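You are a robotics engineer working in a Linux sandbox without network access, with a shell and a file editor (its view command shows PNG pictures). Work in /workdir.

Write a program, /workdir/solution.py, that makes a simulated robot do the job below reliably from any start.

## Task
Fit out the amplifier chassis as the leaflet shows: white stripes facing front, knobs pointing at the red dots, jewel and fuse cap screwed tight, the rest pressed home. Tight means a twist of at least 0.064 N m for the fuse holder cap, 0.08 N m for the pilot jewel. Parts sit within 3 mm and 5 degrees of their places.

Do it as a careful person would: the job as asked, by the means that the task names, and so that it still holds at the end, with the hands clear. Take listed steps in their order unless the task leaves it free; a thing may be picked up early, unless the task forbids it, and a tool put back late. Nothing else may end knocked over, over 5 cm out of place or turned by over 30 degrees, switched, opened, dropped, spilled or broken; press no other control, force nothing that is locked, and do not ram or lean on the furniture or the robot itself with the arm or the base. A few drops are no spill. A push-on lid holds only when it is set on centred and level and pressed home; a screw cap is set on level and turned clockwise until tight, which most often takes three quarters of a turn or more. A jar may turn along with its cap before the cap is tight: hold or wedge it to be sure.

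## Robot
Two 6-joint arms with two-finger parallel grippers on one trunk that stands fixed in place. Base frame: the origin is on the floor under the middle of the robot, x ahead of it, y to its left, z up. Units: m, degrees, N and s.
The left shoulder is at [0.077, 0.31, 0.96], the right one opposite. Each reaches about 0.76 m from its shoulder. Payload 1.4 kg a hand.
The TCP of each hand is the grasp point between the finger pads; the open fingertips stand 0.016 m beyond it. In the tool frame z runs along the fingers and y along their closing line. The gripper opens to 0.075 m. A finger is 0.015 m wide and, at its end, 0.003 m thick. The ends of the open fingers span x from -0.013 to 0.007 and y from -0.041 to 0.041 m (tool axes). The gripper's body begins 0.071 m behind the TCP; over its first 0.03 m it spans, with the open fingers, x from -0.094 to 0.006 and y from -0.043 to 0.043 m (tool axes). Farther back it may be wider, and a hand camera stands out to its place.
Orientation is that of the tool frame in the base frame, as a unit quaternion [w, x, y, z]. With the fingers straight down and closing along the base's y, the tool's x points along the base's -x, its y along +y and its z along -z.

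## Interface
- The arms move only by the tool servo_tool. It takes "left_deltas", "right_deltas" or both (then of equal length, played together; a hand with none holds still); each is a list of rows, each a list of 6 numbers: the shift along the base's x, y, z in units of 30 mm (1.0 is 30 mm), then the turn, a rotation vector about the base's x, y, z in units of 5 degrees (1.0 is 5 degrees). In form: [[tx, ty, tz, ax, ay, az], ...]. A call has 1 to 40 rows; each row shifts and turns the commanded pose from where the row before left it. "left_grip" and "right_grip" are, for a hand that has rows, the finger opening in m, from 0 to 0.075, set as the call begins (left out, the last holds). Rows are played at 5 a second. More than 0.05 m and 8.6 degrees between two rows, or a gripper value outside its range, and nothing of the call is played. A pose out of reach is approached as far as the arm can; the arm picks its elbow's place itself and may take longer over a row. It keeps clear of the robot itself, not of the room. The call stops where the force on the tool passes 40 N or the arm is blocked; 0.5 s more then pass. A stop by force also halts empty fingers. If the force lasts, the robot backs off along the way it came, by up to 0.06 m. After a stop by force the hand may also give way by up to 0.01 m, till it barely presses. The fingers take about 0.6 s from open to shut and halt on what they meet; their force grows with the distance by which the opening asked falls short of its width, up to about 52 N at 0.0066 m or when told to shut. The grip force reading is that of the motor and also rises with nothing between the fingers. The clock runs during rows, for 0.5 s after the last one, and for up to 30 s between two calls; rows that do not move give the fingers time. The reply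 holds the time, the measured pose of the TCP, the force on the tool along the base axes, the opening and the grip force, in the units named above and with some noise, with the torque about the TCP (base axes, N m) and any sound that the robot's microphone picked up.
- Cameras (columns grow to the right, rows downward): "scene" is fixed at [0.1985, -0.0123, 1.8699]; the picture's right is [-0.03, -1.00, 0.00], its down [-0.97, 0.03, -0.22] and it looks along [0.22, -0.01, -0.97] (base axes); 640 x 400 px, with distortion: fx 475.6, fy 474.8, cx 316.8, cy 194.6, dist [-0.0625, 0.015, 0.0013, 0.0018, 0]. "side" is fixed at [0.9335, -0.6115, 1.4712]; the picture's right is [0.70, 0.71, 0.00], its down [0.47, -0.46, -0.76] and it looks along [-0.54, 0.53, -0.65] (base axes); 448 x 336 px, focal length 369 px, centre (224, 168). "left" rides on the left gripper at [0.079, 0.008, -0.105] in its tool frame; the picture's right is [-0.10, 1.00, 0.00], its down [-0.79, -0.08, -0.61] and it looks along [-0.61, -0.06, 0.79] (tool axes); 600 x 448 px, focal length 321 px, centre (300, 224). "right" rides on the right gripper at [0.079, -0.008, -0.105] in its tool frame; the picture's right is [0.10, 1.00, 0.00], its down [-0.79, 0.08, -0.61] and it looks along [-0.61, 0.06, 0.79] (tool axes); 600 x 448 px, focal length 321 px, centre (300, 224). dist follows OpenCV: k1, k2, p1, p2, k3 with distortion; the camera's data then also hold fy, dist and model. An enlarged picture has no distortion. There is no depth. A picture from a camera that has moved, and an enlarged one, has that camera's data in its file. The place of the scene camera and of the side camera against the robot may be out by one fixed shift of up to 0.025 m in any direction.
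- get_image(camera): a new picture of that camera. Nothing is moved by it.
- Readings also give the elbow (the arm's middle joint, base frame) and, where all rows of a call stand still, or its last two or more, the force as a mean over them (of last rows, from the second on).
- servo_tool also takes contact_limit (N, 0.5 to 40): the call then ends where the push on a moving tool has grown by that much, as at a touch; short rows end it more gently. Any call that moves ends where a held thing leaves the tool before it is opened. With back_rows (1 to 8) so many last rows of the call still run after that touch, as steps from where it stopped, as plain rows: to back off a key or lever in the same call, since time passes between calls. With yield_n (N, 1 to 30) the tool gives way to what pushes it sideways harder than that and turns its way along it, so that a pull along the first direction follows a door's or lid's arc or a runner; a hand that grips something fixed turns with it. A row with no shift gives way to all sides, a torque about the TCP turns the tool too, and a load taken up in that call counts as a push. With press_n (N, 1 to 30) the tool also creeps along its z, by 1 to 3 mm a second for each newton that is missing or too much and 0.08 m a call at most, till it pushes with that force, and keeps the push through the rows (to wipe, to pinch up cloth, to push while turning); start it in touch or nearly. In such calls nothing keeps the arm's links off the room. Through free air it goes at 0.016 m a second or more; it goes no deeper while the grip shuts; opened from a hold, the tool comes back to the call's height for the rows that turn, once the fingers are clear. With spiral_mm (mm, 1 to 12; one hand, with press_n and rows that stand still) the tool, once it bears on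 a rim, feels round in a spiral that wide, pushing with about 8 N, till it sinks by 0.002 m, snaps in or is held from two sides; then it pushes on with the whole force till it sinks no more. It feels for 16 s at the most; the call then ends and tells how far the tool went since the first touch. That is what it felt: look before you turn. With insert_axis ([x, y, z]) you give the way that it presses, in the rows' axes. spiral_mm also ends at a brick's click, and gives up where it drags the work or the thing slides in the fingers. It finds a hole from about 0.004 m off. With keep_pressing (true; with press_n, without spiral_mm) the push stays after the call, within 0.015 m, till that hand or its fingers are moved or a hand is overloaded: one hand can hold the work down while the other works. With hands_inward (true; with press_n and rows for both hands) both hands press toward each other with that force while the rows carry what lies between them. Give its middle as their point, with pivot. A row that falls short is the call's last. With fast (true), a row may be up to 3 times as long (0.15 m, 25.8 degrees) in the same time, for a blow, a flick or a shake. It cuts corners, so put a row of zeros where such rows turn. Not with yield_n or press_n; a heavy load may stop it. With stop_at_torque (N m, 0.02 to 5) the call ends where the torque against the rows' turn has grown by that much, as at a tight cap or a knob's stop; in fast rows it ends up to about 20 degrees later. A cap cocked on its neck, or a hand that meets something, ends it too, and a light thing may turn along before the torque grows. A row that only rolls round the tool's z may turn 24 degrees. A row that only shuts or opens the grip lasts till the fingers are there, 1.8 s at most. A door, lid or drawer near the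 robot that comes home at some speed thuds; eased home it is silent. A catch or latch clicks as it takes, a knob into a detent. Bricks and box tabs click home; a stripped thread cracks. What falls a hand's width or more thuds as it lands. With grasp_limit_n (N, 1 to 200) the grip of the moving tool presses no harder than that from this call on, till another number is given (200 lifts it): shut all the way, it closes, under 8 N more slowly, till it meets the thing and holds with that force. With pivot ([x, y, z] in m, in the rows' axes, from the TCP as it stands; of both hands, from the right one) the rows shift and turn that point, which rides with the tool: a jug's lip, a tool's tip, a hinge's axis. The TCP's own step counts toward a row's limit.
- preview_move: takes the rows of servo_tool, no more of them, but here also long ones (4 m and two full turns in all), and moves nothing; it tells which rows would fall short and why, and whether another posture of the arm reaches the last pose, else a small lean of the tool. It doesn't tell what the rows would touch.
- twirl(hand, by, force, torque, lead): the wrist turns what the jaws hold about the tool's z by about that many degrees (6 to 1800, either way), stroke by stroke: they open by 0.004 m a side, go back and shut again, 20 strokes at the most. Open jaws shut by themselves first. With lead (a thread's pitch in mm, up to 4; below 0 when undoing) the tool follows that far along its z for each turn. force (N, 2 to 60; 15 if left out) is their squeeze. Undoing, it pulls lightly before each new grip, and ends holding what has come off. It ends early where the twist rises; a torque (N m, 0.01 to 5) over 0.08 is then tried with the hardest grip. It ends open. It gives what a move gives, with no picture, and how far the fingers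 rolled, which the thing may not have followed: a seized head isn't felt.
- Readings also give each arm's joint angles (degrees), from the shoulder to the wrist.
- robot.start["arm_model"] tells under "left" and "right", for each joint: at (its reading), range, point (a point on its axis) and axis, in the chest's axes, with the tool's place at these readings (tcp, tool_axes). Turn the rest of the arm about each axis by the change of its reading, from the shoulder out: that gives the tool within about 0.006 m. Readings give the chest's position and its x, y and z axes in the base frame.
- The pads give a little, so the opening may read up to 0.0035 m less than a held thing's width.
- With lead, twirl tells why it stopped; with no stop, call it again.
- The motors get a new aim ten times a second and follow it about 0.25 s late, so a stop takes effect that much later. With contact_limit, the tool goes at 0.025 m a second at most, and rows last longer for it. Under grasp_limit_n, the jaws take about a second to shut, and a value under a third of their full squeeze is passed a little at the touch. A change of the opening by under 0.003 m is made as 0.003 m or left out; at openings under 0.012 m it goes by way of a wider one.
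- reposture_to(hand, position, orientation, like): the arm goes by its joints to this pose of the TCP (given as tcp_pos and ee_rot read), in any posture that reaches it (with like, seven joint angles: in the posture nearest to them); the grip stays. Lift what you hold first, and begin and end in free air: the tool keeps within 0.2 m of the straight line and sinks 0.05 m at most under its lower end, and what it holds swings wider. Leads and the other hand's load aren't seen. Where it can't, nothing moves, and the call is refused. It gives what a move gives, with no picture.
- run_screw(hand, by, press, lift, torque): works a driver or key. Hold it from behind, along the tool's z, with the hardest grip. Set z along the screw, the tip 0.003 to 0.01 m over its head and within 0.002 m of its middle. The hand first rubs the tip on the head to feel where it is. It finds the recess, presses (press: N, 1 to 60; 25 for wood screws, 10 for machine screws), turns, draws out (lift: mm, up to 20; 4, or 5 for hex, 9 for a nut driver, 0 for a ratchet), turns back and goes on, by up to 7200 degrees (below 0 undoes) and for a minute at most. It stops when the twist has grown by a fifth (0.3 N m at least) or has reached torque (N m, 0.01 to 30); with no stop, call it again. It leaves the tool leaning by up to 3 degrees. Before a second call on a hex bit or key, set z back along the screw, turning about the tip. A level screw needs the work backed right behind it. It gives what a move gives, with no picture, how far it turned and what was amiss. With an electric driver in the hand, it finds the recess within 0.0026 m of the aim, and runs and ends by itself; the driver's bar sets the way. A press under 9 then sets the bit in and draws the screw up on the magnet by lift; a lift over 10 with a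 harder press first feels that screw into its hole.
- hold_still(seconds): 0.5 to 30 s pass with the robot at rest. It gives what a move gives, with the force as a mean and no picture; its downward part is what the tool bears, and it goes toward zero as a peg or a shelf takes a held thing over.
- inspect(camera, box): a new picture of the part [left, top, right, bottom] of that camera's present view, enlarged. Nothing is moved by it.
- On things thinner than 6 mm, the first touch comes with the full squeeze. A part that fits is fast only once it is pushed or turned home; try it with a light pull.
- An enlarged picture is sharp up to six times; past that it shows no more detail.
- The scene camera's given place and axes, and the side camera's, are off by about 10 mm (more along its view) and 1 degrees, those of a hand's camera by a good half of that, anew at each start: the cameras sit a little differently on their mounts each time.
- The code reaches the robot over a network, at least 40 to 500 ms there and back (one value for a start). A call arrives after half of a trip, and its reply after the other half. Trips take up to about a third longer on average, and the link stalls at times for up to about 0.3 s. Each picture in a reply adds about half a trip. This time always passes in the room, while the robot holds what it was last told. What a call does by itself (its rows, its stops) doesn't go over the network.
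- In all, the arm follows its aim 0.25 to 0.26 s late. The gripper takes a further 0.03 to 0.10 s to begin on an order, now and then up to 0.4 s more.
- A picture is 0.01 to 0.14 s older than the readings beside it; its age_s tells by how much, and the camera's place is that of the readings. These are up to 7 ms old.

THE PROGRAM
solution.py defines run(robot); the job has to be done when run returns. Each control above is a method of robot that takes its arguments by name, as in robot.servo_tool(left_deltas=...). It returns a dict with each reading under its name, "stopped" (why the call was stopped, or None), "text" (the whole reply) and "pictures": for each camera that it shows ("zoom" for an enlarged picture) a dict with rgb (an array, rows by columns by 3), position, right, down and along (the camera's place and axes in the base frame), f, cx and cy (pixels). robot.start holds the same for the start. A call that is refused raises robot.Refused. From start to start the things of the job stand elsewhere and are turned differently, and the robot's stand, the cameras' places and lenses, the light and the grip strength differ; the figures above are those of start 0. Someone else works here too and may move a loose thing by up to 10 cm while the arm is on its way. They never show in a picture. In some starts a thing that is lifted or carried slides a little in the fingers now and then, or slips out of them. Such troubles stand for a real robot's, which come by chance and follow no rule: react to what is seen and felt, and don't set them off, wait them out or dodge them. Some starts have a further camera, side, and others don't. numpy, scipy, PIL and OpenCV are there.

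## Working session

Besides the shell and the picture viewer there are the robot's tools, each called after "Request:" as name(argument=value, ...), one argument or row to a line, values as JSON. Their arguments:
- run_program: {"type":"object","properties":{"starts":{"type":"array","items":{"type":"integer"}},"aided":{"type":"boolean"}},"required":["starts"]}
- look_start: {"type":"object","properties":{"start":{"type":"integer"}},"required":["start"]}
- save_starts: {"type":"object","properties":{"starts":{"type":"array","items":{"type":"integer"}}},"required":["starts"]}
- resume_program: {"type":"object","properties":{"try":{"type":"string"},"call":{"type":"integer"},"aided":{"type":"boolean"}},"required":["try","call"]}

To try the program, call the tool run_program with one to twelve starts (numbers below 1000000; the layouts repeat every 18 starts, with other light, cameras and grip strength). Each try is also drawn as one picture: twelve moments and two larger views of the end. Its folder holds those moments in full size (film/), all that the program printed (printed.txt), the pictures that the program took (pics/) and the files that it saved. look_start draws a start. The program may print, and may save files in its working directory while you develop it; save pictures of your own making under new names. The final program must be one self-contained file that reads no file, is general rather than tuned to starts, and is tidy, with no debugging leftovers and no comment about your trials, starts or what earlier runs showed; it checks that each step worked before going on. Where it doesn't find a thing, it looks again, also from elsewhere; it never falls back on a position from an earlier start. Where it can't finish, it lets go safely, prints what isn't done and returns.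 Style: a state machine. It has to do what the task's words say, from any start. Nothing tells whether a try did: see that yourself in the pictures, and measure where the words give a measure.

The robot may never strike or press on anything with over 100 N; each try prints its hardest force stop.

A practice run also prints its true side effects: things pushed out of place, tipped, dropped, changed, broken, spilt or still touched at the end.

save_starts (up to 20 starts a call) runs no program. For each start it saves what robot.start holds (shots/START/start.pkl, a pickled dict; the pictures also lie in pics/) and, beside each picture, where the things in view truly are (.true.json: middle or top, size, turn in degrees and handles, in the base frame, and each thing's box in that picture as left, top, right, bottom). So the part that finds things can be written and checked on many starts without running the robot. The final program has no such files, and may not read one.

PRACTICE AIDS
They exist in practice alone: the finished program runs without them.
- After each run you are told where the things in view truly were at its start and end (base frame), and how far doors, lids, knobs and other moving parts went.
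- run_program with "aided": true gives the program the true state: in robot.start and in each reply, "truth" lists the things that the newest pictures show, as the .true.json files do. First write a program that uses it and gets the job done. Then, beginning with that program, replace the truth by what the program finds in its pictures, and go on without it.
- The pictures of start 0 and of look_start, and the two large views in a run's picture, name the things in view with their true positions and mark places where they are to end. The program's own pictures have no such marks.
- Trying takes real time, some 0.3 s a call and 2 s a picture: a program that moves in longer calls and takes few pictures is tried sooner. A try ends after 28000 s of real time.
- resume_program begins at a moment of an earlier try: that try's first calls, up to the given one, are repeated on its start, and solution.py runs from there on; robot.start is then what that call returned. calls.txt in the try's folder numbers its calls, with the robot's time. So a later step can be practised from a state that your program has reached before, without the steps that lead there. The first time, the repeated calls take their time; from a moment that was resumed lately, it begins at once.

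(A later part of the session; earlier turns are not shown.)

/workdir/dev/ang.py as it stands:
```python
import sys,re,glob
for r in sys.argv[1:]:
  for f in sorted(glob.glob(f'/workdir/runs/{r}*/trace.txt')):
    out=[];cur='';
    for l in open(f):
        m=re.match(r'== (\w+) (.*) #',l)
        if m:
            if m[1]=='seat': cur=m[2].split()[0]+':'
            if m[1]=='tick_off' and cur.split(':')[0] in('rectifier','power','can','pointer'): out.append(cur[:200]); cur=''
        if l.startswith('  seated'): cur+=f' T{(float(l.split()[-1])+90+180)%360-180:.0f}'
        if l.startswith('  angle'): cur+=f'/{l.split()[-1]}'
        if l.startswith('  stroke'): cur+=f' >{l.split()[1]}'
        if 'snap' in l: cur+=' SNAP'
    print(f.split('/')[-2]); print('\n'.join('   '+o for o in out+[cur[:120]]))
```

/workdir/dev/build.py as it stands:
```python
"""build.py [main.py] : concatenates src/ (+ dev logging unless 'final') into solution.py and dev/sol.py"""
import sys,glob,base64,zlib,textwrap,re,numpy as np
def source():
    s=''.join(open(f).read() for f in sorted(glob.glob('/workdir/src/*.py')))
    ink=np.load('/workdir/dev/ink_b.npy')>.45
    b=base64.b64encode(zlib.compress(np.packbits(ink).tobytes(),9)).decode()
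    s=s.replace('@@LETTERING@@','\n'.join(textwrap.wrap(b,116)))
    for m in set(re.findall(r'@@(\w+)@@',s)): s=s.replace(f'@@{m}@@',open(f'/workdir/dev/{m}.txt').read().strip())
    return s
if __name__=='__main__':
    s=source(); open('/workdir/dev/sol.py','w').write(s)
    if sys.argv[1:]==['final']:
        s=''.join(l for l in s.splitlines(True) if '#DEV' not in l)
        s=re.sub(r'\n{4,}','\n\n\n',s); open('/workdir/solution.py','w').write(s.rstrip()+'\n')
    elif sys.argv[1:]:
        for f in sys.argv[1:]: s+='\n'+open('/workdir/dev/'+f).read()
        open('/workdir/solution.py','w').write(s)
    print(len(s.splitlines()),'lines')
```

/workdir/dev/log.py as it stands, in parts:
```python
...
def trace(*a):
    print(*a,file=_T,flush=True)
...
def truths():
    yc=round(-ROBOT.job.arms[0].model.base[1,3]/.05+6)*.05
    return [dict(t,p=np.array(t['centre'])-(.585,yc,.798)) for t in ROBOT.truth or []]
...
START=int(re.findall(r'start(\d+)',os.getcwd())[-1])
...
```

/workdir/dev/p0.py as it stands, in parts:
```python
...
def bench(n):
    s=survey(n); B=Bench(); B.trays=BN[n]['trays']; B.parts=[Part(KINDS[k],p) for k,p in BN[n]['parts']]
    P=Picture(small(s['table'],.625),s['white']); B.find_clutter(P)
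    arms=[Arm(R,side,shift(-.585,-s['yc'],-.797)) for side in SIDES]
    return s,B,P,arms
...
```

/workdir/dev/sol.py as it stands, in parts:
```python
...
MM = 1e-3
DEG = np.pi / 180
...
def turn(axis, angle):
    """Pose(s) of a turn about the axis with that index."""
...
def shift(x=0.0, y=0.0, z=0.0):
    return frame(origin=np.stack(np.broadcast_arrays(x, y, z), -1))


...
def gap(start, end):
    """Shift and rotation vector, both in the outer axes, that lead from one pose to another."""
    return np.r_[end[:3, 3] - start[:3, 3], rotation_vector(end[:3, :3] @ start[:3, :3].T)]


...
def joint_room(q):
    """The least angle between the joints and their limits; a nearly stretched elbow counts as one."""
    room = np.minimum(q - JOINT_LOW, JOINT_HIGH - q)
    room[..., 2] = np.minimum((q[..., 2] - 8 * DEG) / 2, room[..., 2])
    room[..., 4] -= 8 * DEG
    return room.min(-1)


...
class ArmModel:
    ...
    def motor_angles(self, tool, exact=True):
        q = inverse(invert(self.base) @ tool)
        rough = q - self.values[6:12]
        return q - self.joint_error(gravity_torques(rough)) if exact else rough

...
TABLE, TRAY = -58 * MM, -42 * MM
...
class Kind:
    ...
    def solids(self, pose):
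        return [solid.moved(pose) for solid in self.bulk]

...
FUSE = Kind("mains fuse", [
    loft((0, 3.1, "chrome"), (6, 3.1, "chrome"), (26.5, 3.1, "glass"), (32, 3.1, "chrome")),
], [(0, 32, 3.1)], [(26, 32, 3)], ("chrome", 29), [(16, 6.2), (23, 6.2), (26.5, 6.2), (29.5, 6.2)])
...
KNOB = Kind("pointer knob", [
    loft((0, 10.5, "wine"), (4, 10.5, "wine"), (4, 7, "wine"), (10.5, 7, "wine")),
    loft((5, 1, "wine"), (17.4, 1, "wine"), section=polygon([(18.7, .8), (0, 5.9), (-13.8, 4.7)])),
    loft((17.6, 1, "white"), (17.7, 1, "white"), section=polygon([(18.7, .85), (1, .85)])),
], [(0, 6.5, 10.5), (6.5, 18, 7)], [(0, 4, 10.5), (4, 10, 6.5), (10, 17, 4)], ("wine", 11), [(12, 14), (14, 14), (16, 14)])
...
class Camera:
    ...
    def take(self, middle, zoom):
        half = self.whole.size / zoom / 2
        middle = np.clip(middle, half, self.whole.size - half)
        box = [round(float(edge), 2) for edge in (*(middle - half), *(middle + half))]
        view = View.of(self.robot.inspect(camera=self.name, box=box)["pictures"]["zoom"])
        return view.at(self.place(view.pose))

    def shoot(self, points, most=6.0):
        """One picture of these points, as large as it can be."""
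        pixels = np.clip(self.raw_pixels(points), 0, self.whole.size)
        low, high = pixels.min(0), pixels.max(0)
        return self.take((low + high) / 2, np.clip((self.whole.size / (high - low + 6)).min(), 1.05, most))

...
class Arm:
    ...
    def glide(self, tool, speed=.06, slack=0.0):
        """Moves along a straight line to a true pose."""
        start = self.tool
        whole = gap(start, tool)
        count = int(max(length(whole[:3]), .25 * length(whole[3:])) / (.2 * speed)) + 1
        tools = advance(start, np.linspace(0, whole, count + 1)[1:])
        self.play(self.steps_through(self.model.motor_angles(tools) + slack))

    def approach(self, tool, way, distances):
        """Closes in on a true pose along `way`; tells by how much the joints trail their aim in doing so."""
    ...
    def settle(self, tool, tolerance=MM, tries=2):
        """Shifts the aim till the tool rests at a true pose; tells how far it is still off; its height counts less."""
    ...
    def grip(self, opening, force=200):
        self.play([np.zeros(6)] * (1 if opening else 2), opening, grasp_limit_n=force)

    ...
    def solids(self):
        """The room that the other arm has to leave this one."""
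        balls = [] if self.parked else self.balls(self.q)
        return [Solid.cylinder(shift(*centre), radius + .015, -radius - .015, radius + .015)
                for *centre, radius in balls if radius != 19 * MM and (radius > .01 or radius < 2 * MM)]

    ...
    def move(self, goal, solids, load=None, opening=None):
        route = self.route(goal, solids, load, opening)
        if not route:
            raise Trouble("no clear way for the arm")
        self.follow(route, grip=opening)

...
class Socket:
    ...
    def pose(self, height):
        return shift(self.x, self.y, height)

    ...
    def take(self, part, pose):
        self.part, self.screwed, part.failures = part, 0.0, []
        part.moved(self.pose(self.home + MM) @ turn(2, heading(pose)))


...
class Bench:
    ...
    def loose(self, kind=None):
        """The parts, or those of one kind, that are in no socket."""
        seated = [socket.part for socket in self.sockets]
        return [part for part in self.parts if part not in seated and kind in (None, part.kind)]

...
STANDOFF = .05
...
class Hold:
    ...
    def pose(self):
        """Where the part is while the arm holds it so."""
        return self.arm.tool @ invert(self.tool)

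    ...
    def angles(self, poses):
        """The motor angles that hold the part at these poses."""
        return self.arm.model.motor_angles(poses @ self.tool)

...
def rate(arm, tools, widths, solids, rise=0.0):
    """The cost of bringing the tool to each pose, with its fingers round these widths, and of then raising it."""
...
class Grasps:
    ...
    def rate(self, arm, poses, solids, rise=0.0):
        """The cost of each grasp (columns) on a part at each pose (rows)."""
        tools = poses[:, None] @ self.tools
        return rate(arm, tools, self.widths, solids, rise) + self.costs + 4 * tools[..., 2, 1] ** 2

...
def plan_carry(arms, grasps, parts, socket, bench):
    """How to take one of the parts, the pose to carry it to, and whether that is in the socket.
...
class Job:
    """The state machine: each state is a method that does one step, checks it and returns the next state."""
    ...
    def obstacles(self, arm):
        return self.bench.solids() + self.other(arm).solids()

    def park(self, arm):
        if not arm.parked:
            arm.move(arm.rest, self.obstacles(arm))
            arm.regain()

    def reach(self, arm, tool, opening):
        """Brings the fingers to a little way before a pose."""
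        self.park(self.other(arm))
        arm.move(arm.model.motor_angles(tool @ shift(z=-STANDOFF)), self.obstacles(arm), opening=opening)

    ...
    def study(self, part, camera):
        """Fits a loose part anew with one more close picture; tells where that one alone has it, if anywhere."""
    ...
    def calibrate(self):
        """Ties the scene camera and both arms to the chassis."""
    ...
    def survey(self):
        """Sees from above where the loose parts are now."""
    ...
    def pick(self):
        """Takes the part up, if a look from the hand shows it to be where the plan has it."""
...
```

```bash
cd /workdir/dev; cat > only.py <<'EOF'
ONLY={}
if START==2:
    def _drop(self,kind,tilts,y,height):
        part=[p for p in self.bench.loose(kind) if p.pose is not None and not getattr(p,'used',0)][0]; part.used=1
        keep=self.bench.sockets; socket=[s for s in keep if s.kind is kind][0]
        self.study(part,self.scene)
        self.plan=plan_carry(self.arms,self.grasps[kind],[part],socket,self.bench)
        self.pick(); hold=self.hold
        if hold is None: self.pick(); hold=self.hold
        poses=(shift(-.17,y,TABLE+height)@turn(2,np.arange(0,360,15)*DEG)[:,None]@tilts).reshape(-1,4,4)
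        c=rate(hold.arm,poses@hold.tool,hold.width,self.bench.solids())
        trace('DROP cost',c.min())
        hold.arm.move(hold.angles(poses[np.argmin(c)]),self.obstacles(hold.arm),hold.load)
        hold.arm.grip(.05); self.hold=None
        self.robot.hold_still(seconds=1.5)
        self.park(hold.arm)
        self.scene.shoot(np.array([(-.17+a,y+b,TABLE) for a in(-.07,.07) for b in(-.09,.09)]))
        trace('DROPPED',[(t['name'],(t['p']/MM).round(),t['tilt'],t['yaw'],t['size']) for t in truths() if t['name']==kind.name])
    def _run(self):
        self.calibrate(); self.survey()
        part=[p for p in self.bench.loose(KNOB) if p.pose is not None][0]; self.study(part,self.scene)
        arm=self.arms[1]
        for z in (.019,.012):
            tools=part.pose@shift(z=z)@turn(2,np.array([90,270])*DEG)@turn(1,np.pi)@shift(z=-.012)
            tool=tools[np.argmax(joint_room(arm.model.motor_angles(tools)))]
            self.reach(arm,tool,.055); arm.approach(tool,tool[:3,2],(.036,.023,.011,0)); arm.settle(tool); arm.grip(0,8)
            trace('WIDTH along x at',z,arm.width/MM,gap(tool,arm.tool)[:3]/MM); arm.camera.take(arm.camera.whole.centre,2)
            arm.grip(.055); arm.glide(arm.tool@shift(z=-STANDOFF))
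        self.survey()
        for tilts,y,h in [(turn(0,np.array([50,-50])*DEG),-.02,.04),(turn(1,np.array([65,-65])*DEG),-.08,.07),(turn(0,np.array([30,-30])*DEG),-.14,.09)]:
            try: _drop(self,KNOB,tilts,y,h)
            except Trouble as t: trace('!!',t)
        _drop(self,FUSE,turn(1,np.array([40,-40])*DEG),.06,.02)
        for part in self.bench.parts:
            if part.pose is not None and part.kind is KNOB: self.study(part,self.scene)
        self.bench.sockets=[self.bench.sockets[10]]
        self.calibrate=self.survey
        _job_run(self)
    _job_run=Job.run; Job.run=_run
EOF
python3 build.py log.py only.py
```

```text
2476 lines
```

Request:
run_program(
  starts=[2,57,64,43,51,37,38],
  aided=true,
)

```text
start 2: the program ran to its end; ended at 802 s after 420 calls; force stops 0; side effects: none; picture: runs/031_start2/film.png
truly, at the start (base frame, m): mains fuse middle [0.459, -0.296, 0.761], turned -94.0 degrees; rectifier tube middle [0.561, 0.368, 0.794], turned 51.0 degrees; power tube middle [0.672, 0.161, 0.755], turned -107.0 degrees; power tube middle [0.503, 0.21, 0.791], turned -90.0 degrees; preamp tube middle [0.427, 0.388, 0.75], turned 134.0 degrees; preamp tube middle [0.488, 0.373, 0.75], turned -176.0 degrees; preamp tube middle [0.638, 0.373, 0.75], turned 11.0 degrees; tube shield middle [0.685, -0.347, 0.753], turned -1.0 degrees; tube shield middle [0.629, -0.366, 0.765], turned -38.0 degrees; tube shield middle [0.542, -0.525, 0.754], turned 45.0 degrees; can capacitor middle [0.503, 0.3, 0.786], turned -90.0 degrees; pilot bulb middle [0.453, -0.376, 0.76], turned -94.0 degrees; fuse holder cap middle [0.397, -0.312, 0.766], turned -94.0 degrees; pilot jewel middle [0.389, -0.412, 0.767], turned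 118.0 degrees; pointer knob middle [0.521, -0.3, 0.765], turned -94.0 degrees; pointer knob middle [0.517, -0.36, 0.765], turned -94.0 degrees
truly, at the end (base frame, m): rectifier tube middle [0.561, 0.368, 0.794], turned 51.0 degrees; power tube middle [0.672, 0.161, 0.755], turned -107.0 degrees; power tube middle [0.503, 0.21, 0.791], turned -90.0 degrees; preamp tube middle [0.427, 0.388, 0.75], turned 134.0 degrees; preamp tube middle [0.488, 0.373, 0.75], turned -176.0 degrees; preamp tube middle [0.638, 0.373, 0.75], turned 11.0 degrees; tube shield middle [0.685, -0.347, 0.753], turned -1.0 degrees; tube shield middle [0.629, -0.366, 0.765], turned -39.0 degrees; tube shield middle [0.542, -0.525, 0.754], turned 45.0 degrees; can capacitor middle [0.503, 0.3, 0.786], turned -90.0 degrees; pilot bulb middle [0.453, -0.376, 0.76], turned -94.0 degrees; fuse holder cap middle [0.397, -0.312, 0.766], turned -94.0 degrees; pilot jewel middle [0.389, -0.412, 0.768], turned 117.0 degrees; pointer knob middle [0.427, -0.199, 0.748], turned 89.0 degrees; pointer knob middle [0.418, -0.105, 0.748], turned 110.0 degrees; pointer knob middle [0.434, -0.142, 0.749], turned 40.0 degrees
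Not done: mains fuse

start 57: the program ran to its end; ended at 2136 s after 1251 calls; force stops 0; side effects: none; picture: runs/031_start57/film.png
truly, at the start (base frame, m): mains fuse middle [0.463, -0.095, 0.761], turned -90.0 degrees; rectifier tube middle [0.512, 0.578, 0.758], turned 173.0 degrees; power tube middle [0.693, 0.427, 0.755], turned -90.0 degrees; power tube middle [0.503, 0.41, 0.791], turned -90.0 degrees; preamp tube middle [0.336, 0.547, 0.75], turned -123.0 degrees; preamp tube middle [0.413, 0.455, 0.779], turned -90.0 degrees; preamp tube middle [0.339, 0.383, 0.75], turned -90.0 degrees; tube shield middle [0.62, -0.046, 0.753], turned 93.0 degrees; tube shield middle [0.605, -0.132, 0.769], turned 90.0 degrees; tube shield middle [0.635, -0.215, 0.769], turned -58.0 degrees; can capacitor middle [0.503, 0.5, 0.786], turned -90.0 degrees; pilot bulb middle [0.463, -0.175, 0.76], turned -90.0 degrees; fuse holder cap middle [0.387, -0.115, 0.766], turned -67.0 degrees; pilot jewel middle [0.405, -0.185, 0.767], turned -107.0 degrees; pointer knob middle [0.525, -0.095, 0.765], turned -90.0 degrees; pointer knob middle [0.525, -0.155, 0.765], turned -90.0 degrees
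truly, at the end (base frame, m): rectifier tube middle [0.645, 0.2, 0.854], turned -90.0 degrees; power tube middle [0.645, 0.076, 0.844], turned -92.0 degrees; power tube middle [0.645, 0.138, 0.844], turned -90.0 degrees; preamp tube middle [0.583, 0.107, 0.829], turned -131.0 degrees; preamp tube middle [0.583, 0.17, 0.829], turned -147.0 degrees; preamp tube middle [0.583, 0.044, 0.829], turned -157.0 degrees; tube shield middle [0.583, 0.044, 0.83], turned 90.0 degrees; tube shield middle [0.583, 0.17, 0.83], turned -175.0 degrees; tube shield middle [0.583, 0.107, 0.83], turned 146.0 degrees; can capacitor middle [0.573, 0.275, 0.839], turned -91.0 degrees; fuse holder cap middle [0.517, 0.3, 0.812], turned -162.0 degrees; pilot jewel middle [0.523, 0.225, 0.818], turned 129.0 degrees; pointer knob middle [0.525, 0.138, 0.81], turned -90.0 degrees; pointer knob middle [0.525, 0.014, 0.81], turned -91.0 degrees; pointer knob middle [0.525, 0.076, 0.81], turned -90.0 degrees
The chassis is fitted out.

start 64: the program ran to its end; ended at 1909 s after 1299 calls; force stops 0; side effects: none; picture: runs/031_start64/film.png
truly, at the start (base frame, m): mains fuse middle [0.463, -0.195, 0.761], turned -90.0 degrees; rectifier tube middle [0.611, 0.515, 0.759], turned 77.0 degrees; power tube middle [0.656, 0.267, 0.755], turned -55.0 degrees; power tube middle [0.503, 0.31, 0.791], turned -90.0 degrees; preamp tube middle [0.339, 0.358, 0.75], turned -90.0 degrees; preamp tube middle [0.469, 0.482, 0.75], turned -130.0 degrees; preamp tube middle [0.369, 0.462, 0.75], turned 179.0 degrees; tube shield middle [0.682, -0.169, 0.754], turned -116.0 degrees; tube shield middle [0.603, -0.148, 0.754], turned 92.0 degrees; tube shield middle [0.58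, -0.335, 0.769], turned 137.0 degrees; can capacitor middle [0.503, 0.4, 0.786], turned -90.0 degrees; pilot bulb middle [0.463, -0.275, 0.76], turned -90.0 degrees; fuse holder cap middle [0.384, -0.215, 0.766], turned -27.0 degrees; pilot jewel middle [0.407, -0.314, 0.768], turned 36.0 degrees; pointer knob middle [0.525, -0.195, 0.765], turned -90.0 degrees; pointer knob middle [0.525, -0.255, 0.765], turned -90.0 degrees
truly, at the end (base frame, m): rectifier tube middle [0.645, 0.1, 0.854], turned -93.0 degrees; power tube middle [0.645, -0.024, 0.844], turned -90.0 degrees; power tube middle [0.645, 0.038, 0.844], turned -89.0 degrees; preamp tube middle [0.583, -0.056, 0.829], turned -167.0 degrees; preamp tube middle [0.583, 0.07, 0.829], turned -138.0 degrees; preamp tube middle [0.583, 0.007, 0.829], turned -136.0 degrees; tube shield middle [0.583, 0.007, 0.83], turned 145.0 degrees; tube shield middle [0.583, -0.056, 0.83], turned 65.0 degrees; tube shield middle [0.583, 0.07, 0.83], turned -166.0 degrees; can capacitor middle [0.573, 0.175, 0.839], turned -89.0 degrees; fuse holder cap middle [0.517, 0.2, 0.812], turned 18.0 degrees; pilot jewel middle [0.523, 0.125, 0.818], turned -126.0 degrees; pointer knob middle [0.525, -0.086, 0.81], turned -91.0 degrees; pointer knob middle [0.525, -0.024, 0.81], turned -91.0 degrees; pointer knob middle [0.526, 0.038, 0.81], turned -90.0 degrees
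The chassis is fitted out.

start 43: the program ran to its end; ended at 2205 s after 1210 calls; force stops 0; side effects: none; picture: runs/031_start43/film.png
truly, at the start (base frame, m): mains fuse middle [0.446, -0.205, 0.761], turned -88.0 degrees; rectifier tube middle [0.547, 0.485, 0.758], turned 176.0 degrees; power tube middle [0.674, 0.332, 0.755], turned 146.0 degrees; power tube middle [0.486, 0.305, 0.791], turned -88.0 degrees; preamp tube middle [0.4, 0.483, 0.75], turned 27.0 degrees; preamp tube middle [0.395, 0.347, 0.779], turned -88.0 degrees; preamp tube middle [0.397, 0.287, 0.779], turned -88.0 degrees; tube shield middle [0.668, -0.202, 0.753], turned 171.0 degrees; tube shield middle [0.626, -0.176, 0.763], turned 63.0 degrees; tube shield middle [0.557, -0.452, 0.754], turned -57.0 degrees; can capacitor middle [0.483, 0.395, 0.786], turned -88.0 degrees; pilot bulb middle [0.45, -0.285, 0.76], turned -88.0 degrees; fuse holder cap middle [0.398, -0.213, 0.766], turned 160.0 degrees; pilot jewel middle [0.391, -0.312, 0.772], turned -88.0 degrees; pointer knob middle [0.509, -0.202, 0.765], turned -88.0 degrees; pointer knob middle [0.496, -0.249, 0.765], turned 60.0 degrees
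truly, at the end (base frame, m): rectifier tube middle [0.645, 0.1, 0.854], turned -90.0 degrees; power tube middle [0.645, -0.024, 0.844], turned -91.0 degrees; power tube middle [0.645, 0.038, 0.844], turned -91.0 degrees; preamp tube middle [0.583, -0.056, 0.829], turned 179.0 degrees; preamp tube middle [0.583, 0.007, 0.829], turned -73.0 degrees; preamp tube middle [0.583, 0.07, 0.829], turned -38.0 degrees; tube shield middle [0.583, -0.056, 0.83], turned -131.0 degrees; tube shield middle [0.583, 0.007, 0.83], turned 65.0 degrees; tube shield middle [0.583, 0.07, 0.83], turned -96.0 degrees; can capacitor middle [0.573, 0.175, 0.839], turned -90.0 degrees; pilot bulb middle [0.523, 0.125, 0.812], turned -9.0 degrees; fuse holder cap middle [0.517, 0.2, 0.812], turned -148.0 degrees; pilot jewel middle [0.523, 0.125, 0.818], turned 18.0 degrees; pointer knob middle [0.525, -0.024, 0.81], turned -90.0 degrees; pointer knob middle [0.525, -0.086, 0.81], turned -90.0 degrees; pointer knob middle [0.525, 0.038, 0.81], turned -90.0 degrees
The chassis is fitted out.

start 51: the program ran to its end; ended at 1695 s after 1141 calls; force stops 0; side effects: none; picture: runs/031_start51/film.png
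truly, at the start (base frame, m): mains fuse middle [0.449, -0.207, 0.761], turned -87.0 degrees; rectifier tube middle [0.39, 0.478, 0.758], turned -3.0 degrees; power tube middle [0.583, 0.31, 0.791], turned -90.0 degrees; power tube middle [0.503, 0.31, 0.791], turned -90.0 degrees; preamp tube middle [0.324, 0.427, 0.75], turned 170.0 degrees; preamp tube middle [0.474, 0.478, 0.75], turned 117.0 degrees; preamp tube middle [0.413, 0.295, 0.779], turned -90.0 degrees; tube shield middle [0.601, -0.217, 0.77], turned -2.0 degrees; tube shield middle [0.578, -0.259, 0.787], turned -87.0 degrees; tube shield middle [0.625, -0.417, 0.754], turned 107.0 degrees; can capacitor middle [0.503, 0.4, 0.786], turned -90.0 degrees; pilot bulb middle [0.454, -0.286, 0.76], turned -87.0 degrees; fuse holder cap middle [0.391, -0.23, 0.766], turned -87.0 degrees; pilot jewel middle [0.396, -0.315, 0.772], turned -87.0 degrees; pointer knob middle [0.512, -0.203, 0.765], turned -87.0 degrees; pointer knob middle [0.515, -0.263, 0.765], turned -87.0 degrees
truly, at the end (base frame, m): rectifier tube middle [0.644, 0.1, 0.854], turned -90.0 degrees; power tube middle [0.645, -0.024, 0.844], turned -90.0 degrees; power tube middle [0.645, 0.038, 0.844], turned -90.0 degrees; preamp tube middle [0.583, 0.007, 0.829], turned -155.0 degrees; preamp tube middle [0.583, -0.056, 0.829], turned 74.0 degrees; preamp tube middle [0.582, 0.07, 0.829], turned -158.0 degrees; tube shield middle [0.583, 0.007, 0.83], turned 173.0 degrees; tube shield middle [0.582, 0.07, 0.83], turned -107.0 degrees; tube shield middle [0.583, -0.056, 0.83], turned -153.0 degrees; can capacitor middle [0.572, 0.175, 0.839], turned -91.0 degrees; fuse holder cap middle [0.516, 0.2, 0.812], turned -165.0 degrees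; pilot jewel middle [0.522, 0.125, 0.818], turned -43.0 degrees; pointer knob middle [0.525, -0.024, 0.81], turned -90.0 degrees; pointer knob middle [0.525, 0.038, 0.81], turned -91.0 degrees; pointer knob middle [0.525, -0.086, 0.81], turned -86.0 degrees
The chassis is fitted out.

start 37: the program ran to its end; ended at 1981 s after 1143 calls; force stops 0; side effects: none; picture: runs/031_start37/film.png
truly, at the start (base frame, m): mains fuse middle [0.463, -0.245, 0.761], turned -90.0 degrees; rectifier tube middle [0.611, 0.492, 0.759], turned -83.0 degrees; power tube middle [0.687, 0.291, 0.755], turned 169.0 degrees; power tube middle [0.503, 0.26, 0.791], turned -90.0 degrees; preamp tube middle [0.336, 0.335, 0.75], turned -102.0 degrees; preamp tube middle [0.486, 0.441, 0.75], turned 138.0 degrees; preamp tube middle [0.442, 0.44, 0.75], turned 171.0 degrees; tube shield middle [0.685, -0.276, 0.754], turned -159.0 degrees; tube shield middle [0.615, -0.224, 0.769], turned 2.0 degrees; tube shield middle [0.582, -0.418, 0.754], turned 9.0 degrees; can capacitor middle [0.503, 0.35, 0.786], turned -90.0 degrees; pilot bulb middle [0.463, -0.325, 0.76], turned -90.0 degrees; fuse holder cap middle [0.422, -0.263, 0.766], turned -90.0 degrees; pilot jewel middle [0.406, -0.334, 0.767], turned 64.0 degrees; pointer knob middle [0.525, -0.245, 0.765], turned -90.0 degrees; pointer knob middle [0.525, -0.305, 0.765], turned -90.0 degrees
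truly, at the end (base frame, m): rectifier tube middle [0.645, 0.05, 0.854], turned -90.0 degrees; power tube middle [0.645, -0.074, 0.844], turned -90.0 degrees; power tube middle [0.645, -0.012, 0.844], turned -91.0 degrees; preamp tube middle [0.583, -0.043, 0.829], turned 149.0 degrees; preamp tube middle [0.583, -0.106, 0.829], turned 82.0 degrees; preamp tube middle [0.583, 0.02, 0.829], turned -176.0 degrees; tube shield middle [0.583, -0.043, 0.83], turned 157.0 degrees; tube shield middle [0.583, 0.02, 0.83], turned 148.0 degrees; tube shield middle [0.583, -0.106, 0.83], turned 150.0 degrees; can capacitor middle [0.573, 0.125, 0.839], turned -90.0 degrees; fuse holder cap middle [0.517, 0.15, 0.812], turned -6.0 degrees; pilot jewel middle [0.523, 0.075, 0.818], turned 177.0 degrees; pointer knob middle [0.525, -0.074, 0.81], turned -91.0 degrees; pointer knob middle [0.525, -0.012, 0.81], turned -91.0 degrees; pointer knob middle [0.525, -0.136, 0.81], turned -91.0 degrees
The chassis is fitted out.

start 38: the program ran to its end; ended at 2026 s after 1153 calls; force stops 0; side effects: none; picture: runs/031_start38/film.png
truly, at the start (base frame, m): rectifier tube middle [0.561, 0.368, 0.794], turned 51.0 degrees; power tube middle [0.672, 0.161, 0.755], turned -107.0 degrees; power tube middle [0.503, 0.21, 0.791], turned -90.0 degrees; preamp tube middle [0.427, 0.388, 0.75], turned 134.0 degrees; preamp tube middle [0.488, 0.373, 0.75], turned -176.0 degrees; preamp tube middle [0.638, 0.373, 0.75], turned 11.0 degrees; tube shield middle [0.685, -0.347, 0.753], turned -1.0 degrees; tube shield middle [0.629, -0.366, 0.765], turned -38.0 degrees; tube shield middle [0.542, -0.525, 0.754], turned 45.0 degrees; can capacitor middle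 [0.503, 0.3, 0.786], turned -90.0 degrees; pilot bulb middle [0.453, -0.376, 0.76], turned -94.0 degrees; fuse holder cap middle [0.397, -0.312, 0.766], turned -94.0 degrees; pilot jewel middle [0.389, -0.412, 0.767], turned 118.0 degrees; pointer knob middle [0.521, -0.3, 0.765], turned -94.0 degrees; pointer knob middle [0.517, -0.36, 0.765], turned -94.0 degrees; pointer knob middle [0.513, -0.42, 0.765], turned -94.0 degrees
truly, at the end (base frame, m): rectifier tube middle [0.645, 0.0, 0.854], turned -90.0 degrees; power tube middle [0.645, -0.124, 0.844], turned -90.0 degrees; power tube middle [0.645, -0.062, 0.844], turned -91.0 degrees; preamp tube middle [0.583, -0.03, 0.829], turned 148.0 degrees; preamp tube middle [0.583, -0.156, 0.829], turned 120.0 degrees; preamp tube middle [0.583, -0.093, 0.829], turned -26.0 degrees; tube shield middle [0.583, -0.156, 0.83], turned 128.0 degrees; tube shield middle [0.583, -0.093, 0.83], turned -149.0 degrees; tube shield middle [0.583, -0.03, 0.83], turned 137.0 degrees; can capacitor middle [0.573, 0.075, 0.839], turned -90.0 degrees; fuse holder cap middle [0.517, 0.1, 0.812], turned 95.0 degrees; pilot jewel middle [0.523, 0.025, 0.818], turned -153.0 degrees; pointer knob middle [0.525, -0.062, 0.81], turned -91.0 degrees; pointer knob middle [0.525, -0.124, 0.81], turned -91.0 degrees; pointer knob middle [0.525, -0.186, 0.81], turned -90.0 degrees
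The chassis is fitted out.
```

```bash
cd /workdir; cp -r src dev/src_031; for s in 57 64 43 51 37 38; do echo "--- $s $(grep -c '^== seat' runs/031_start$s/trace.txt) seats, $(grep -c '^== put_down' runs/031_start$s/trace.txt) putdowns, $(grep -c '^== drag' runs/031_start$s/trace.txt) drags, $(grep -c '^== look_a' runs/031_start$s/trace.txt) looks"; grep -n "^!!\|thud\|crack" runs/031_start$s/trace.txt | cut -c1-120 | head -14; done; cd dev; python3 ang.py 031 | cut -c1-200 | grep -v "tube:"
```

```text
--- 57 18 seats, 7 putdowns, 2 drags, 0 looks
710:!! Trouble the part can't go in as it is held #801
--- 64 18 seats, 8 putdowns, 2 drags, 0 looks
837:!! Trouble the part can't go in as it is held #971
924:!! Trouble something is in the hand's way #1104
--- 43 17 seats, 5 putdowns, 0 drags, 0 looks
--- 51 17 seats, 3 putdowns, 0 drags, 0 looks
--- 37 17 seats, 5 putdowns, 0 drags, 0 looks
--- 38 17 seats, 4 putdowns, 0 drags, 0 looks
031_start2
   
031_start37
   rectifier: T55/56.0 >-55 T1/1.6 >-2 SNAP T0/-0.1
   power: T-48/-47.3 >47 T-1/-0.9 >1 SNAP T-1/-0.3
   power: T-26/-26.1 >25 T2/2.0 >-2 SNAP T-1/-0.5
   can: T-33/-33.8 >34 T1/1.7 >-2 SNAP T0/-0.2
   pointer: SNAP T-1/-0.5
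   pointer: SNAP T-1/-0.1
   pointer: SNAP T-1/-0.9
   
031_start38
   rectifier: T120/140.0 >-75 T45/44.9 >-45 T-1/-1.6 >2 SNAP T0/0.5
   power: T-31/-31.1 >31 T-9/-9.8 >10 SNAP T-1/-0.9
   power: T-25/-24.9 >25 T3/3.1 >-3 SNAP T0/-0.4
   can: T-17/-16.8 >17 T-1/-1.1 >1 SNAP T0/-0.1
   pointer: SNAP T-1/0.1
   pointer: SNAP T-1/-0.2
   pointer: SNAP T0/-1.0
   
031_start43
   rectifier: T-99/140.0 >-95 T166/140.0 >-95 T71/140.0 >-95 T-23/-22.7 >23 T-1/-1.0 >1 SNAP T0/-0.3
   power: T30/30.4 >-30 T1/1.7 >-2 SNAP T-1/-0.7
   power: T-60/140.0 >-80 T-132/140.0 >-80 T154/140.0 >-80 T74/140.0 >-80 T1/1.0 >-1 SNAP T-1/-1.0
   can: T-22/-21.1 >21 T-2/-2.4 >2 SNAP T0/0.6
   pointer: SNAP T2/0.5
   pointer: SNAP T0/-0.0
   pointer: >42 SNAP T0/-0.2
   
031_start51
   rectifier: T-125/140.0 >-85 T151/140.0 >-85 T67/140.0 >-85 T-18/-18.1 >18 T0/0.6 >-1 SNAP T0/0.2
   power: T22/21.7 >-22 T1/1.5 >-1 SNAP T0/0.6
   power: T0/0.6 >-1 SNAP T0/-0.5
   can: T-23/-22.4 >22 T-1/-0.2 >0 SNAP T-1/-2.0
   pointer: SNAP T-1/-0.3
   pointer: SNAP T0/-1.7
   pointer: >40 SNAP T0/3.5 >-3 T0/3.3 >-7 T0/3.0 >-9 T0/2.9 >-12 T0/2.7
   
031_start57
   rectifier: T-116/140.0 >-100 T145/140.0 >-100 T45/47.3 >-47 T-3/-2.4 >2 SNAP T0/-0.8
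   power: T-12/-12.0 >12 T0/-0.3 >0 SNAP T0/0.3
   power: T-26/-25.3 >25 T-1/-0.3 >0 SNAP T-2/-2.2
   can: T-21/-20.6 >21 T0/-0.4 >0 SNAP T-1/-0.8
   pointer: SNAP T0/0.4
   pointer: SNAP T0/0.5
   pointer: SNAP T-1/-0.2
   
031_start64
   rectifier: T103/140.0 >-95 T11/11.8 >-12 T-2/-1.1 >1 SNAP T-3/-2.7
   power: T21/22.4 >-22 T-4/-3.4 >3 SNAP T1/1.4
   power: T-103/-71.9 >72 T-44/-44.2 >44 T-1/-0.9 >1 SNAP T0/-0.2
   can: T-22/-22.0 >22 T-1/-0.4 >0 SNAP T1/1.5
   pointer: SNAP T0/0.2
   pointer: SNAP T-1/0.1
   pointer: SNAP T-1/0.1
   
```

```bash
cd /workdir; grep -n "WIDTH\|DROP\|^!!\|^plan\|thud" runs/031_start2/trace.txt | cut -c1-330 | head -40
```

```text
44:WIDTH along x at 0.019 32.5 [-2.0545 -0.0682 -1.9721]
49:WIDTH along x at 0.012 32.800000000000004 [-0.7203 -0.4282 -1.4328]
53:plan pointer knob [ -74. -309.  -33.] right slant 21 tool [-4.  0. 25.] roll 0.00 start 0.45 total 1.05 direct
61:DROP cost 0.05099180362631821
62:DROPPED [('pointer knob', array([ -64., -250.,  -33.]), 0, -94.0, [0.021, 0.033, 0.018]), ('pointer knob', array([-167.,  -55.,  -50.]), 108, 110.0, [0.021, 0.033, 0.018])]
65:plan pointer knob [ -75. -370.  -33.] right slant 21 tool [-4.  0. 25.] roll 0.00 start 0.45 total 1.05 direct
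73:DROP cost 0.052082788520721575
74:DROPPED [('pointer knob', array([ -64., -250.,  -33.]), 0, -94.0, [0.021, 0.033, 0.018]), ('pointer knob', array([-167.,  -55.,  -50.]), 108, 110.0, [0.021, 0.033, 0.018])]
77:plan pointer knob [ -67. -250.  -33.] right slant 21 tool [-4.  0. 25.] roll 0.00 start 0.45 total 1.05 direct
85:DROP cost 0.046996564267044905
86:DROPPED [('pointer knob', array([-158., -149.,  -50.]), 108, 89.0, [0.021, 0.033, 0.018]), ('pointer knob', array([-167.,  -55.,  -50.]), 108, 110.0, [0.021, 0.033, 0.018])]
89:plan mains fuse [-127. -246.  -37.] right slant 35 tool [-3.  0. 34.] roll 0.00 start 0.15 total 0.68 direct
97:DROP cost 0.050305713687902084
98:DROPPED [('mains fuse', array([-151.,   31.,  -55.]), 90, -144.0, [0.006, 0.006, 0.032])]
108:plan mains fuse [-163.  -86.  -55.] left slant 56 tool [-13.   0.  32.] roll 0.00 start 3.11 total 5.58 direct
118:plan mains fuse [-163.  -86.  -55.] left slant 56 tool [-13.   0.  32.] roll 0.00 start 3.11 total 5.58 direct
128:plan mains fuse [-163.  -86.  -55.] left slant 56 tool [-13.   0.  32.] roll -0.00 start 3.10 total 5.58 direct
138:plan mains fuse [-163.  -86.  -55.] right slant 63 tool [-14.   0.  37.] roll -0.00 start 3.15 total 6.10 direct
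148:plan mains fuse [ -7. 344. -26.] left slant 21 tool [-2.  0. 35.] roll 0.00 start 0.17 total 0.47 direct
163:plan mains fuse [-277.  369.  -55.] left slant 63 tool [-12.   0.  35.] roll 0.34 start 2.35 total 4.30 direct
173:plan mains fuse [-163.  -86.  -55.] right slant 63 tool [-14.   0.  37.] roll -0.00 start 3.14 total 6.10 direct
183:plan mains fuse [-163.  -86.  -55.] left slant 56 tool [-13.   0.  32.] roll -0.00 start 3.11 total 5.58 direct
193:plan mains fuse [ -7. 344. -26.] left slant 21 tool [-2.  0. 35.] roll 0.00 start 0.17 total 0.47 direct
203:plan mains fuse [-160.  -88.  -42.] left slant 28 tool [-3.  0. 35.] roll 0.00 start 0.19 total 0.55 direct
212:!! Trouble the fingers missed the part #267
221:plan mains fuse [-154.  -91.  -55.] left slant 56 tool [-13.   0.  38.] roll -0.00 start 3.47 total 5.92 direct
231:plan mains fuse [-141. -103.  -42.] right slant 35 tool [-3.  0. 34.] roll 0.00 start 0.15 total 0.68 direct
241:plan mains fuse [-151.  -93.  -42.] right slant 35 tool [-3.  0. 34.] roll 0.00 start 0.15 total 0.69 direct
254:plan mains fuse [-277.  362.  -55.] left slant 63 tool [-12.   0.  35.] roll 0.34 start 2.35 total 4.30 direct
259:plan mains fuse [-280.  366.  -55.] left slant 56 tool [-8.  0. 35.] roll -0.50 start 2.74 total 3.74 direct
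269:plan mains fuse [-154.  -92.  -55.] right slant 90 tool [-14.   0.  30.] roll -0.00 start 2.01 total 10.82 via [-210. -150.  -55.] [-0.5  0.9  0. ]
279:plan mains fuse [-141. -103.  -42.] right slant 35 tool [-3.  0. 34.] roll 0.00 start 0.15 total 0.68 direct
289:plan mains fuse [ -7. 344. -26.] left slant 21 tool [-2.  0. 35.] roll 0.00 start 0.17 total 0.47 direct
302:plan mains fuse [-277.  370.  -55.] left slant 63 tool [-12.   0.  35.] roll 0.34 start 2.35 total 4.30 direct
312:plan mains fuse [-154.  -91.  -55.] right slant 90 tool [-14.   0.  30.] roll 0.00 start 2.00 total 10.82 via [-210. -150.  -55.] [-0.5  0.9  0. ]
322:plan mains fuse [-141. -103.  -42.] right slant 35 tool [-3.  0. 34.] roll 0.00 start 0.15 total 0.68 direct
332:plan mains fuse [-151.  -93.  -42.] right slant 35 tool [-3.  0. 34.] roll 0.00 start 0.15 total 0.69 direct
342:plan mains fuse [ -8. 345. -26.] left slant 21 tool [-2.  0. 35.] roll 0.00 start 0.17 total 0.47 direct
```

```bash
cd /workdir; tail -62 runs/031_start51/trace.txt | grep -v "approach\|bearings" | cut -c1-160 | head -48; sed -n '99,117p' runs/031_start2/trace.txt | cut -c1-170; ls runs/031_start2/*.jpg | head -30 | tr '\n' ' '
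```

```text
  shove 26 lean [0. 0.] give [0.1 9.2 5.5 7.4 2.5 0.2] room 25
   >>> # 1077 ['heard: snap']
    pressed z 2.1
== inspect pointer knob #1079 t=1633
  seated pointer knob [ -62.  -135.5   12.3] ax [0. 0. 1.] e0.43 c0.21 s1.00 moved [-0.   0.5 -0.7] 3d ERR [ -2.  -61.5   0.3] tilt 0/0 yaw -90.0
  angle 3.5
== fasten pointer knob #1082 t=1635
  stroke -3 of -3 right slant 14 [-2.  0. 24.]
  grip 13.0 of 14.0 off [ 0.2 -0.1 -0.2 -0.1 -0.1  0. ]
    twist left -2.6
    twist left -0.3
== inspect pointer knob #1093 t=1646
  seated pointer knob [ -62.  -135.6   12.8] ax [0. 0. 1.] e0.43 c0.22 s1.00 moved [0.  0.4 0.7] 3d ERR [ -2.  -61.6   0.8] tilt 0/0 yaw -90.0
  angle 3.3
== fasten pointer knob #1096 t=1647
  stroke -7 of -7 right slant 14 [-2.  0. 24.]
  grip 13.0 of 14.0 off [ 0.1 -0.1 -0.8 -0.2 -0.5  0. ]
    twist left -2.8
    twist left -0.3
== inspect pointer knob #1106 t=1658
  seated pointer knob [ -62.  -135.9   12. ] ax [0.01 0.   1.  ] e0.44 c0.45 s1.00 moved [ 0.   0.1 -0.4] 3d ERR [ -2.  -61.9   0. ] tilt 0/0 yaw -90.0
  angle 3.0
== fasten pointer knob #1109 t=1660
  stroke -9 of -9 right slant 14 [-2.  0. 24.]
  grip 13.0 of 14.0 off [-2.2 -0.8 -0.2  0.1  0.7  0.2]
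    twist left -2.4
    twist left -0.2
== inspect pointer knob #1121 t=1673
  seated pointer knob [ -62.  -135.7   12.4] ax [0.   0.01 1.  ] e0.42 c0.41 s1.00 moved [0.  0.3 0.4] 3d ERR [ -2.  -61.7   0.4] tilt 0/0 yaw -90.0
  angle 2.9
== fasten pointer knob #1124 t=1674
  stroke -12 of -12 right slant 14 [-2.  0. 24.]
  grip 13.0 of 14.0 off [-0.8 -0.3 -1.  -0.2  0.3 -0.2]
    twist left -2.7
    twist left -1.6
    twist left -0.9
== inspect pointer knob #1136 t=1687
  seated pointer knob [ -61.9 -135.8   12.6] ax [0.   0.01 1.  ] e0.43 c0.53 s1.00 moved [0.1 0.2 0.4] 3d ERR [ -1.9 -61.8   0.6] tilt 0/0 yaw -90.0
  angle 2.7
== tick_off pointer knob #1139 t=1689
END 1141 1694.6 cpu 112
== survey mains fuse #151 t=287
  drift 64 [[-0.0, 0.1], [0.1, 0.1]]
  search pointer knob [-161.4 -150.   -49. ] ax [0. 0. 1.] e0.11 c0.80 s1.00 ERR [-3.4 -1.   1. ] tilt 0/108 yaw 89.0
  search pointer knob [-174.6  -57.4  -49. ] ax [0. 0. 1.] e0.14 c0.66 s1.00 ERR [-7.6 -2.4  1. ] tilt 0/108 yaw 110.0
  search pointer knob [ 74.2 404.8 -49. ] ax [0. 0. 1.] e0.15 c0.57 s0.76 ERR [241.2 459.8   1. ] tilt 0/108 yaw 110.0
  search mains fuse [-163.8  -87.   -54.9] ax [ 0.53 -0.85  0.  ] e0.24 c0.56 s1.00 ERR [ -12.8 -118.     0.1] tilt 90/90 yaw -144.0
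== choose mains fuse #157 t=287
  refit mains fuse [-162.9  -86.4  -54.9] ax [-0.54  0.84 -0.  ] e0.19 c0.38 s1.00 moved [0.9 0.6 0. ] 180d ERR [ -11.9 -117.4    0.1] tilt 90/90 yaw -144.0
  seen mains fuse [-162.9  -86.4  -54.9] ax [-0.54  0.84  0.  ] e0.19 c0.38 s1.00 moved [-0.  0.  0.] 0d ERR [ -11.9 -117.4    0.1] tilt 90/90 yaw -144.0
plan mains fuse [-163.  -86.  -55.] left slant 56 tool [-13.   0.  32.] roll 0.00 start 3.11 total 5.58 direct
== pick mains fuse #158 t=287
  refit mains fuse [-165.6  -89.2  -54.6] ax [ 0.58 -0.81 -0.02] e0.10 c0.15 s1.00 moved [-2.7 -2.8  0.3] 179d ERR [ -14.6 -120.2    0.4] tilt 91/90 yaw -144.0
  seen mains fuse [-165.   -88.7  -55.1] ax [ 0.58 -0.82 -0.03] e0.14 c-0.27 s0.93 moved [ 0.6  0.5 -0.5] 1d ERR [ -14.  -119.7   -0.1] tilt 92/90 yaw -144.0
== survey mains fuse #160 t=308
  drift 64 [[-0.0, 0.1], [0.1, 0.1]]
  search mains fuse [-167.2  -82.1  -54.9] ax [-0.54  0.84  0.  ] e0.17 c0.33 s1.00 ERR [ -16.2 -113.1    0.1] tilt 90/90 yaw -144.0
== choose mains fuse #168 t=317
  refit mains fuse [-163.   -86.2  -54.9] ax [-0.54  0.84  0.  ] e0.19 c0.38 s1.00 moved [ 4.2 -4.2  0. ] 0d ERR [ -12.  -117.2    0.1] tilt 90/90 yaw -144.0
  seen mains fuse [-163.   -86.3  -54.9] ax [-0.54  0.84  0.  ] e0.19 c0.38 s1.00 moved [ 0.1 -0.1  0. ] 0d ERR [ -12.  -117.3    0.1] tilt 90/90 yaw -144.0
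runs/031_start2/map157.jpg runs/031_start2/map168.jpg runs/031_start2/map179.jpg runs/031_start2/map190.jpg runs/031_start2/map201.jpg runs/031_start2/map212.jpg runs/031_start2/map226.jpg runs/031_start2/map237.jpg runs/031_start2/map248.jpg runs/031_start2/map259.jpg runs/031_start2/map277.jpg runs/031_start2/map288.jpg runs/031_start2/map299.jpg runs/031_start2/map310.jpg runs/031_start2/map325.jpg runs/031_start2/map336.jpg runs/031_start2/map347.jpg runs/031_start2/map358.jpg runs/031_start2/map371.jpg runs/031_start2/map382.jpg runs/031_start2/map393.jpg runs/031_start2/map404.jpg runs/031_start2/map415.jpg runs/031_start2/map56.jpg 
```

```bash
cd /workdir; tail -100 runs/031_start51/trace.txt | grep -v "approach\|bearings" | cut -c1-160 | head -32; cd dev; python3 ang.py 02 | grep "pointer" | grep ">.*>" | cut -c1-200 | head
```

```text
  seated pointer knob [-62.  -73.9  12.3] ax [0.   0.01 1.  ] e0.38 c-0.25 s1.00 moved [-0.   0.1 -0.7] 2d ERR [-2.   0.1  0.3] tilt 1/0 yaw -90.0
  angle -1.7
== tick_off pointer knob #1029 t=1556
== survey pointer knob #1029 t=1556
  drift 61 [[-0.4, 0.3], [-0.7, 0.3]]
== choose pointer knob #1040 t=1568
plan pointer knob [ -89. -354.  -33.] right slant 7 tool [-1.  0. 26.] roll 0.00 start 0.52 total 2.22 direct
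== pick pointer knob #1040 t=1568
  refit pointer knob [ -90.5 -354.4  -33. ] ax [0. 0. 1.] e0.20 c0.77 s1.00 moved [-1.2 -0.6  0. ] 0d ERR [ -30.5 -280.4  -45. ] tilt 0/0 yaw -90.0
  seen pointer knob [ -91.1 -355.   -32.6] ax [-0.  0.  1.] e0.41 c0.74 s1.00 moved [-0.6 -0.6  0.4] 0d ERR [ -31.1 -281.   -44.6] tilt 0/0 yaw -90.0
  grip 13.0 of 14.0 off [ 0.2 -0.6 -0.2  0.1  0.1  0.2]
== seat pointer knob #1049 t=1582
  held pointer knob [ -63.5 -136.5   43. ] ax [ 0.01 -0.01  1.  ] e0.45 c0.19 s0.83 moved [-0.4 -0.3 -0.1] 1d ERR [ -3.5 -62.5  31. ] tilt 1/0 yaw -90.0
    rubbed [0. 0.] [-0.7 -0.9 -4.2]
  felt [-0.7 -0.9  9.3]
    sink 1.5 N [-0.5 -0.7  4.4]
  held pointer knob [ -63.3 -135.4   13.9] ax [-0.03  0.01  1.  ] e0.40 c0.28 s0.83 moved [ 0.2 -0.5  0.5] 2d ERR [ -3.3 -61.4   1.9] tilt 2/0 yaw -90.0
== fasten pointer knob #1064 t=1606
  stroke 40 of 40 right slant 21 [-4.  0. 25.]
  grip 13.0 of 14.0 off [ 0.6 -0.5 -0.3  0.1  0.1  0. ]
    twist left -0.0
  shove 16 lean [0. 0.] give [0.1 5.7 3.4 4.5 1.5 0.1] room 24
    pressed z 3.3
  shove 21 lean [0. 0.] give [0.1 7.5 4.5 5.9 2.  0.1] room 25
    pressed z 3.3
  shove 26 lean [0. 0.] give [0.1 9.2 5.5 7.4 2.5 0.2] room 25
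   >>> # 1077 ['heard: snap']
    pressed z 2.1
== inspect pointer knob #1079 t=1633
  seated pointer knob [ -62.  -135.5   12.3] ax [0. 0. 1.] e0.43 c0.21 s1.00 moved [-0.   0.5 -0.7] 3d ERR [ -2.  -61.5   0.3] tilt 0/0 yaw -90.0
  angle 3.5
== fasten pointer knob #1082 t=1635
   pointer: >0 SNAP T-5/-3.5 >3 T-5/-3.7 >4 T-5/-3.7 >4 T-5/-3.5 >4 T-5/-3.1 >3 T-5/-3.3 >3 T-5/-3.4 >3 T-5/-3.4 >3 T-5/-3.
```

```bash
cd /workdir; python3 -c "
import cv2,numpy as np
a=cv2.imread('runs/031_start2/map157.jpg'); print(a.shape)
c=a[250:400,520:830]; cv2.imwrite('dev/v/b.png',cv2.resize(c,None,fx=4,fy=4,interpolation=cv2.INTER_CUBIC))"
```

```text
(460, 1240, 3)
```

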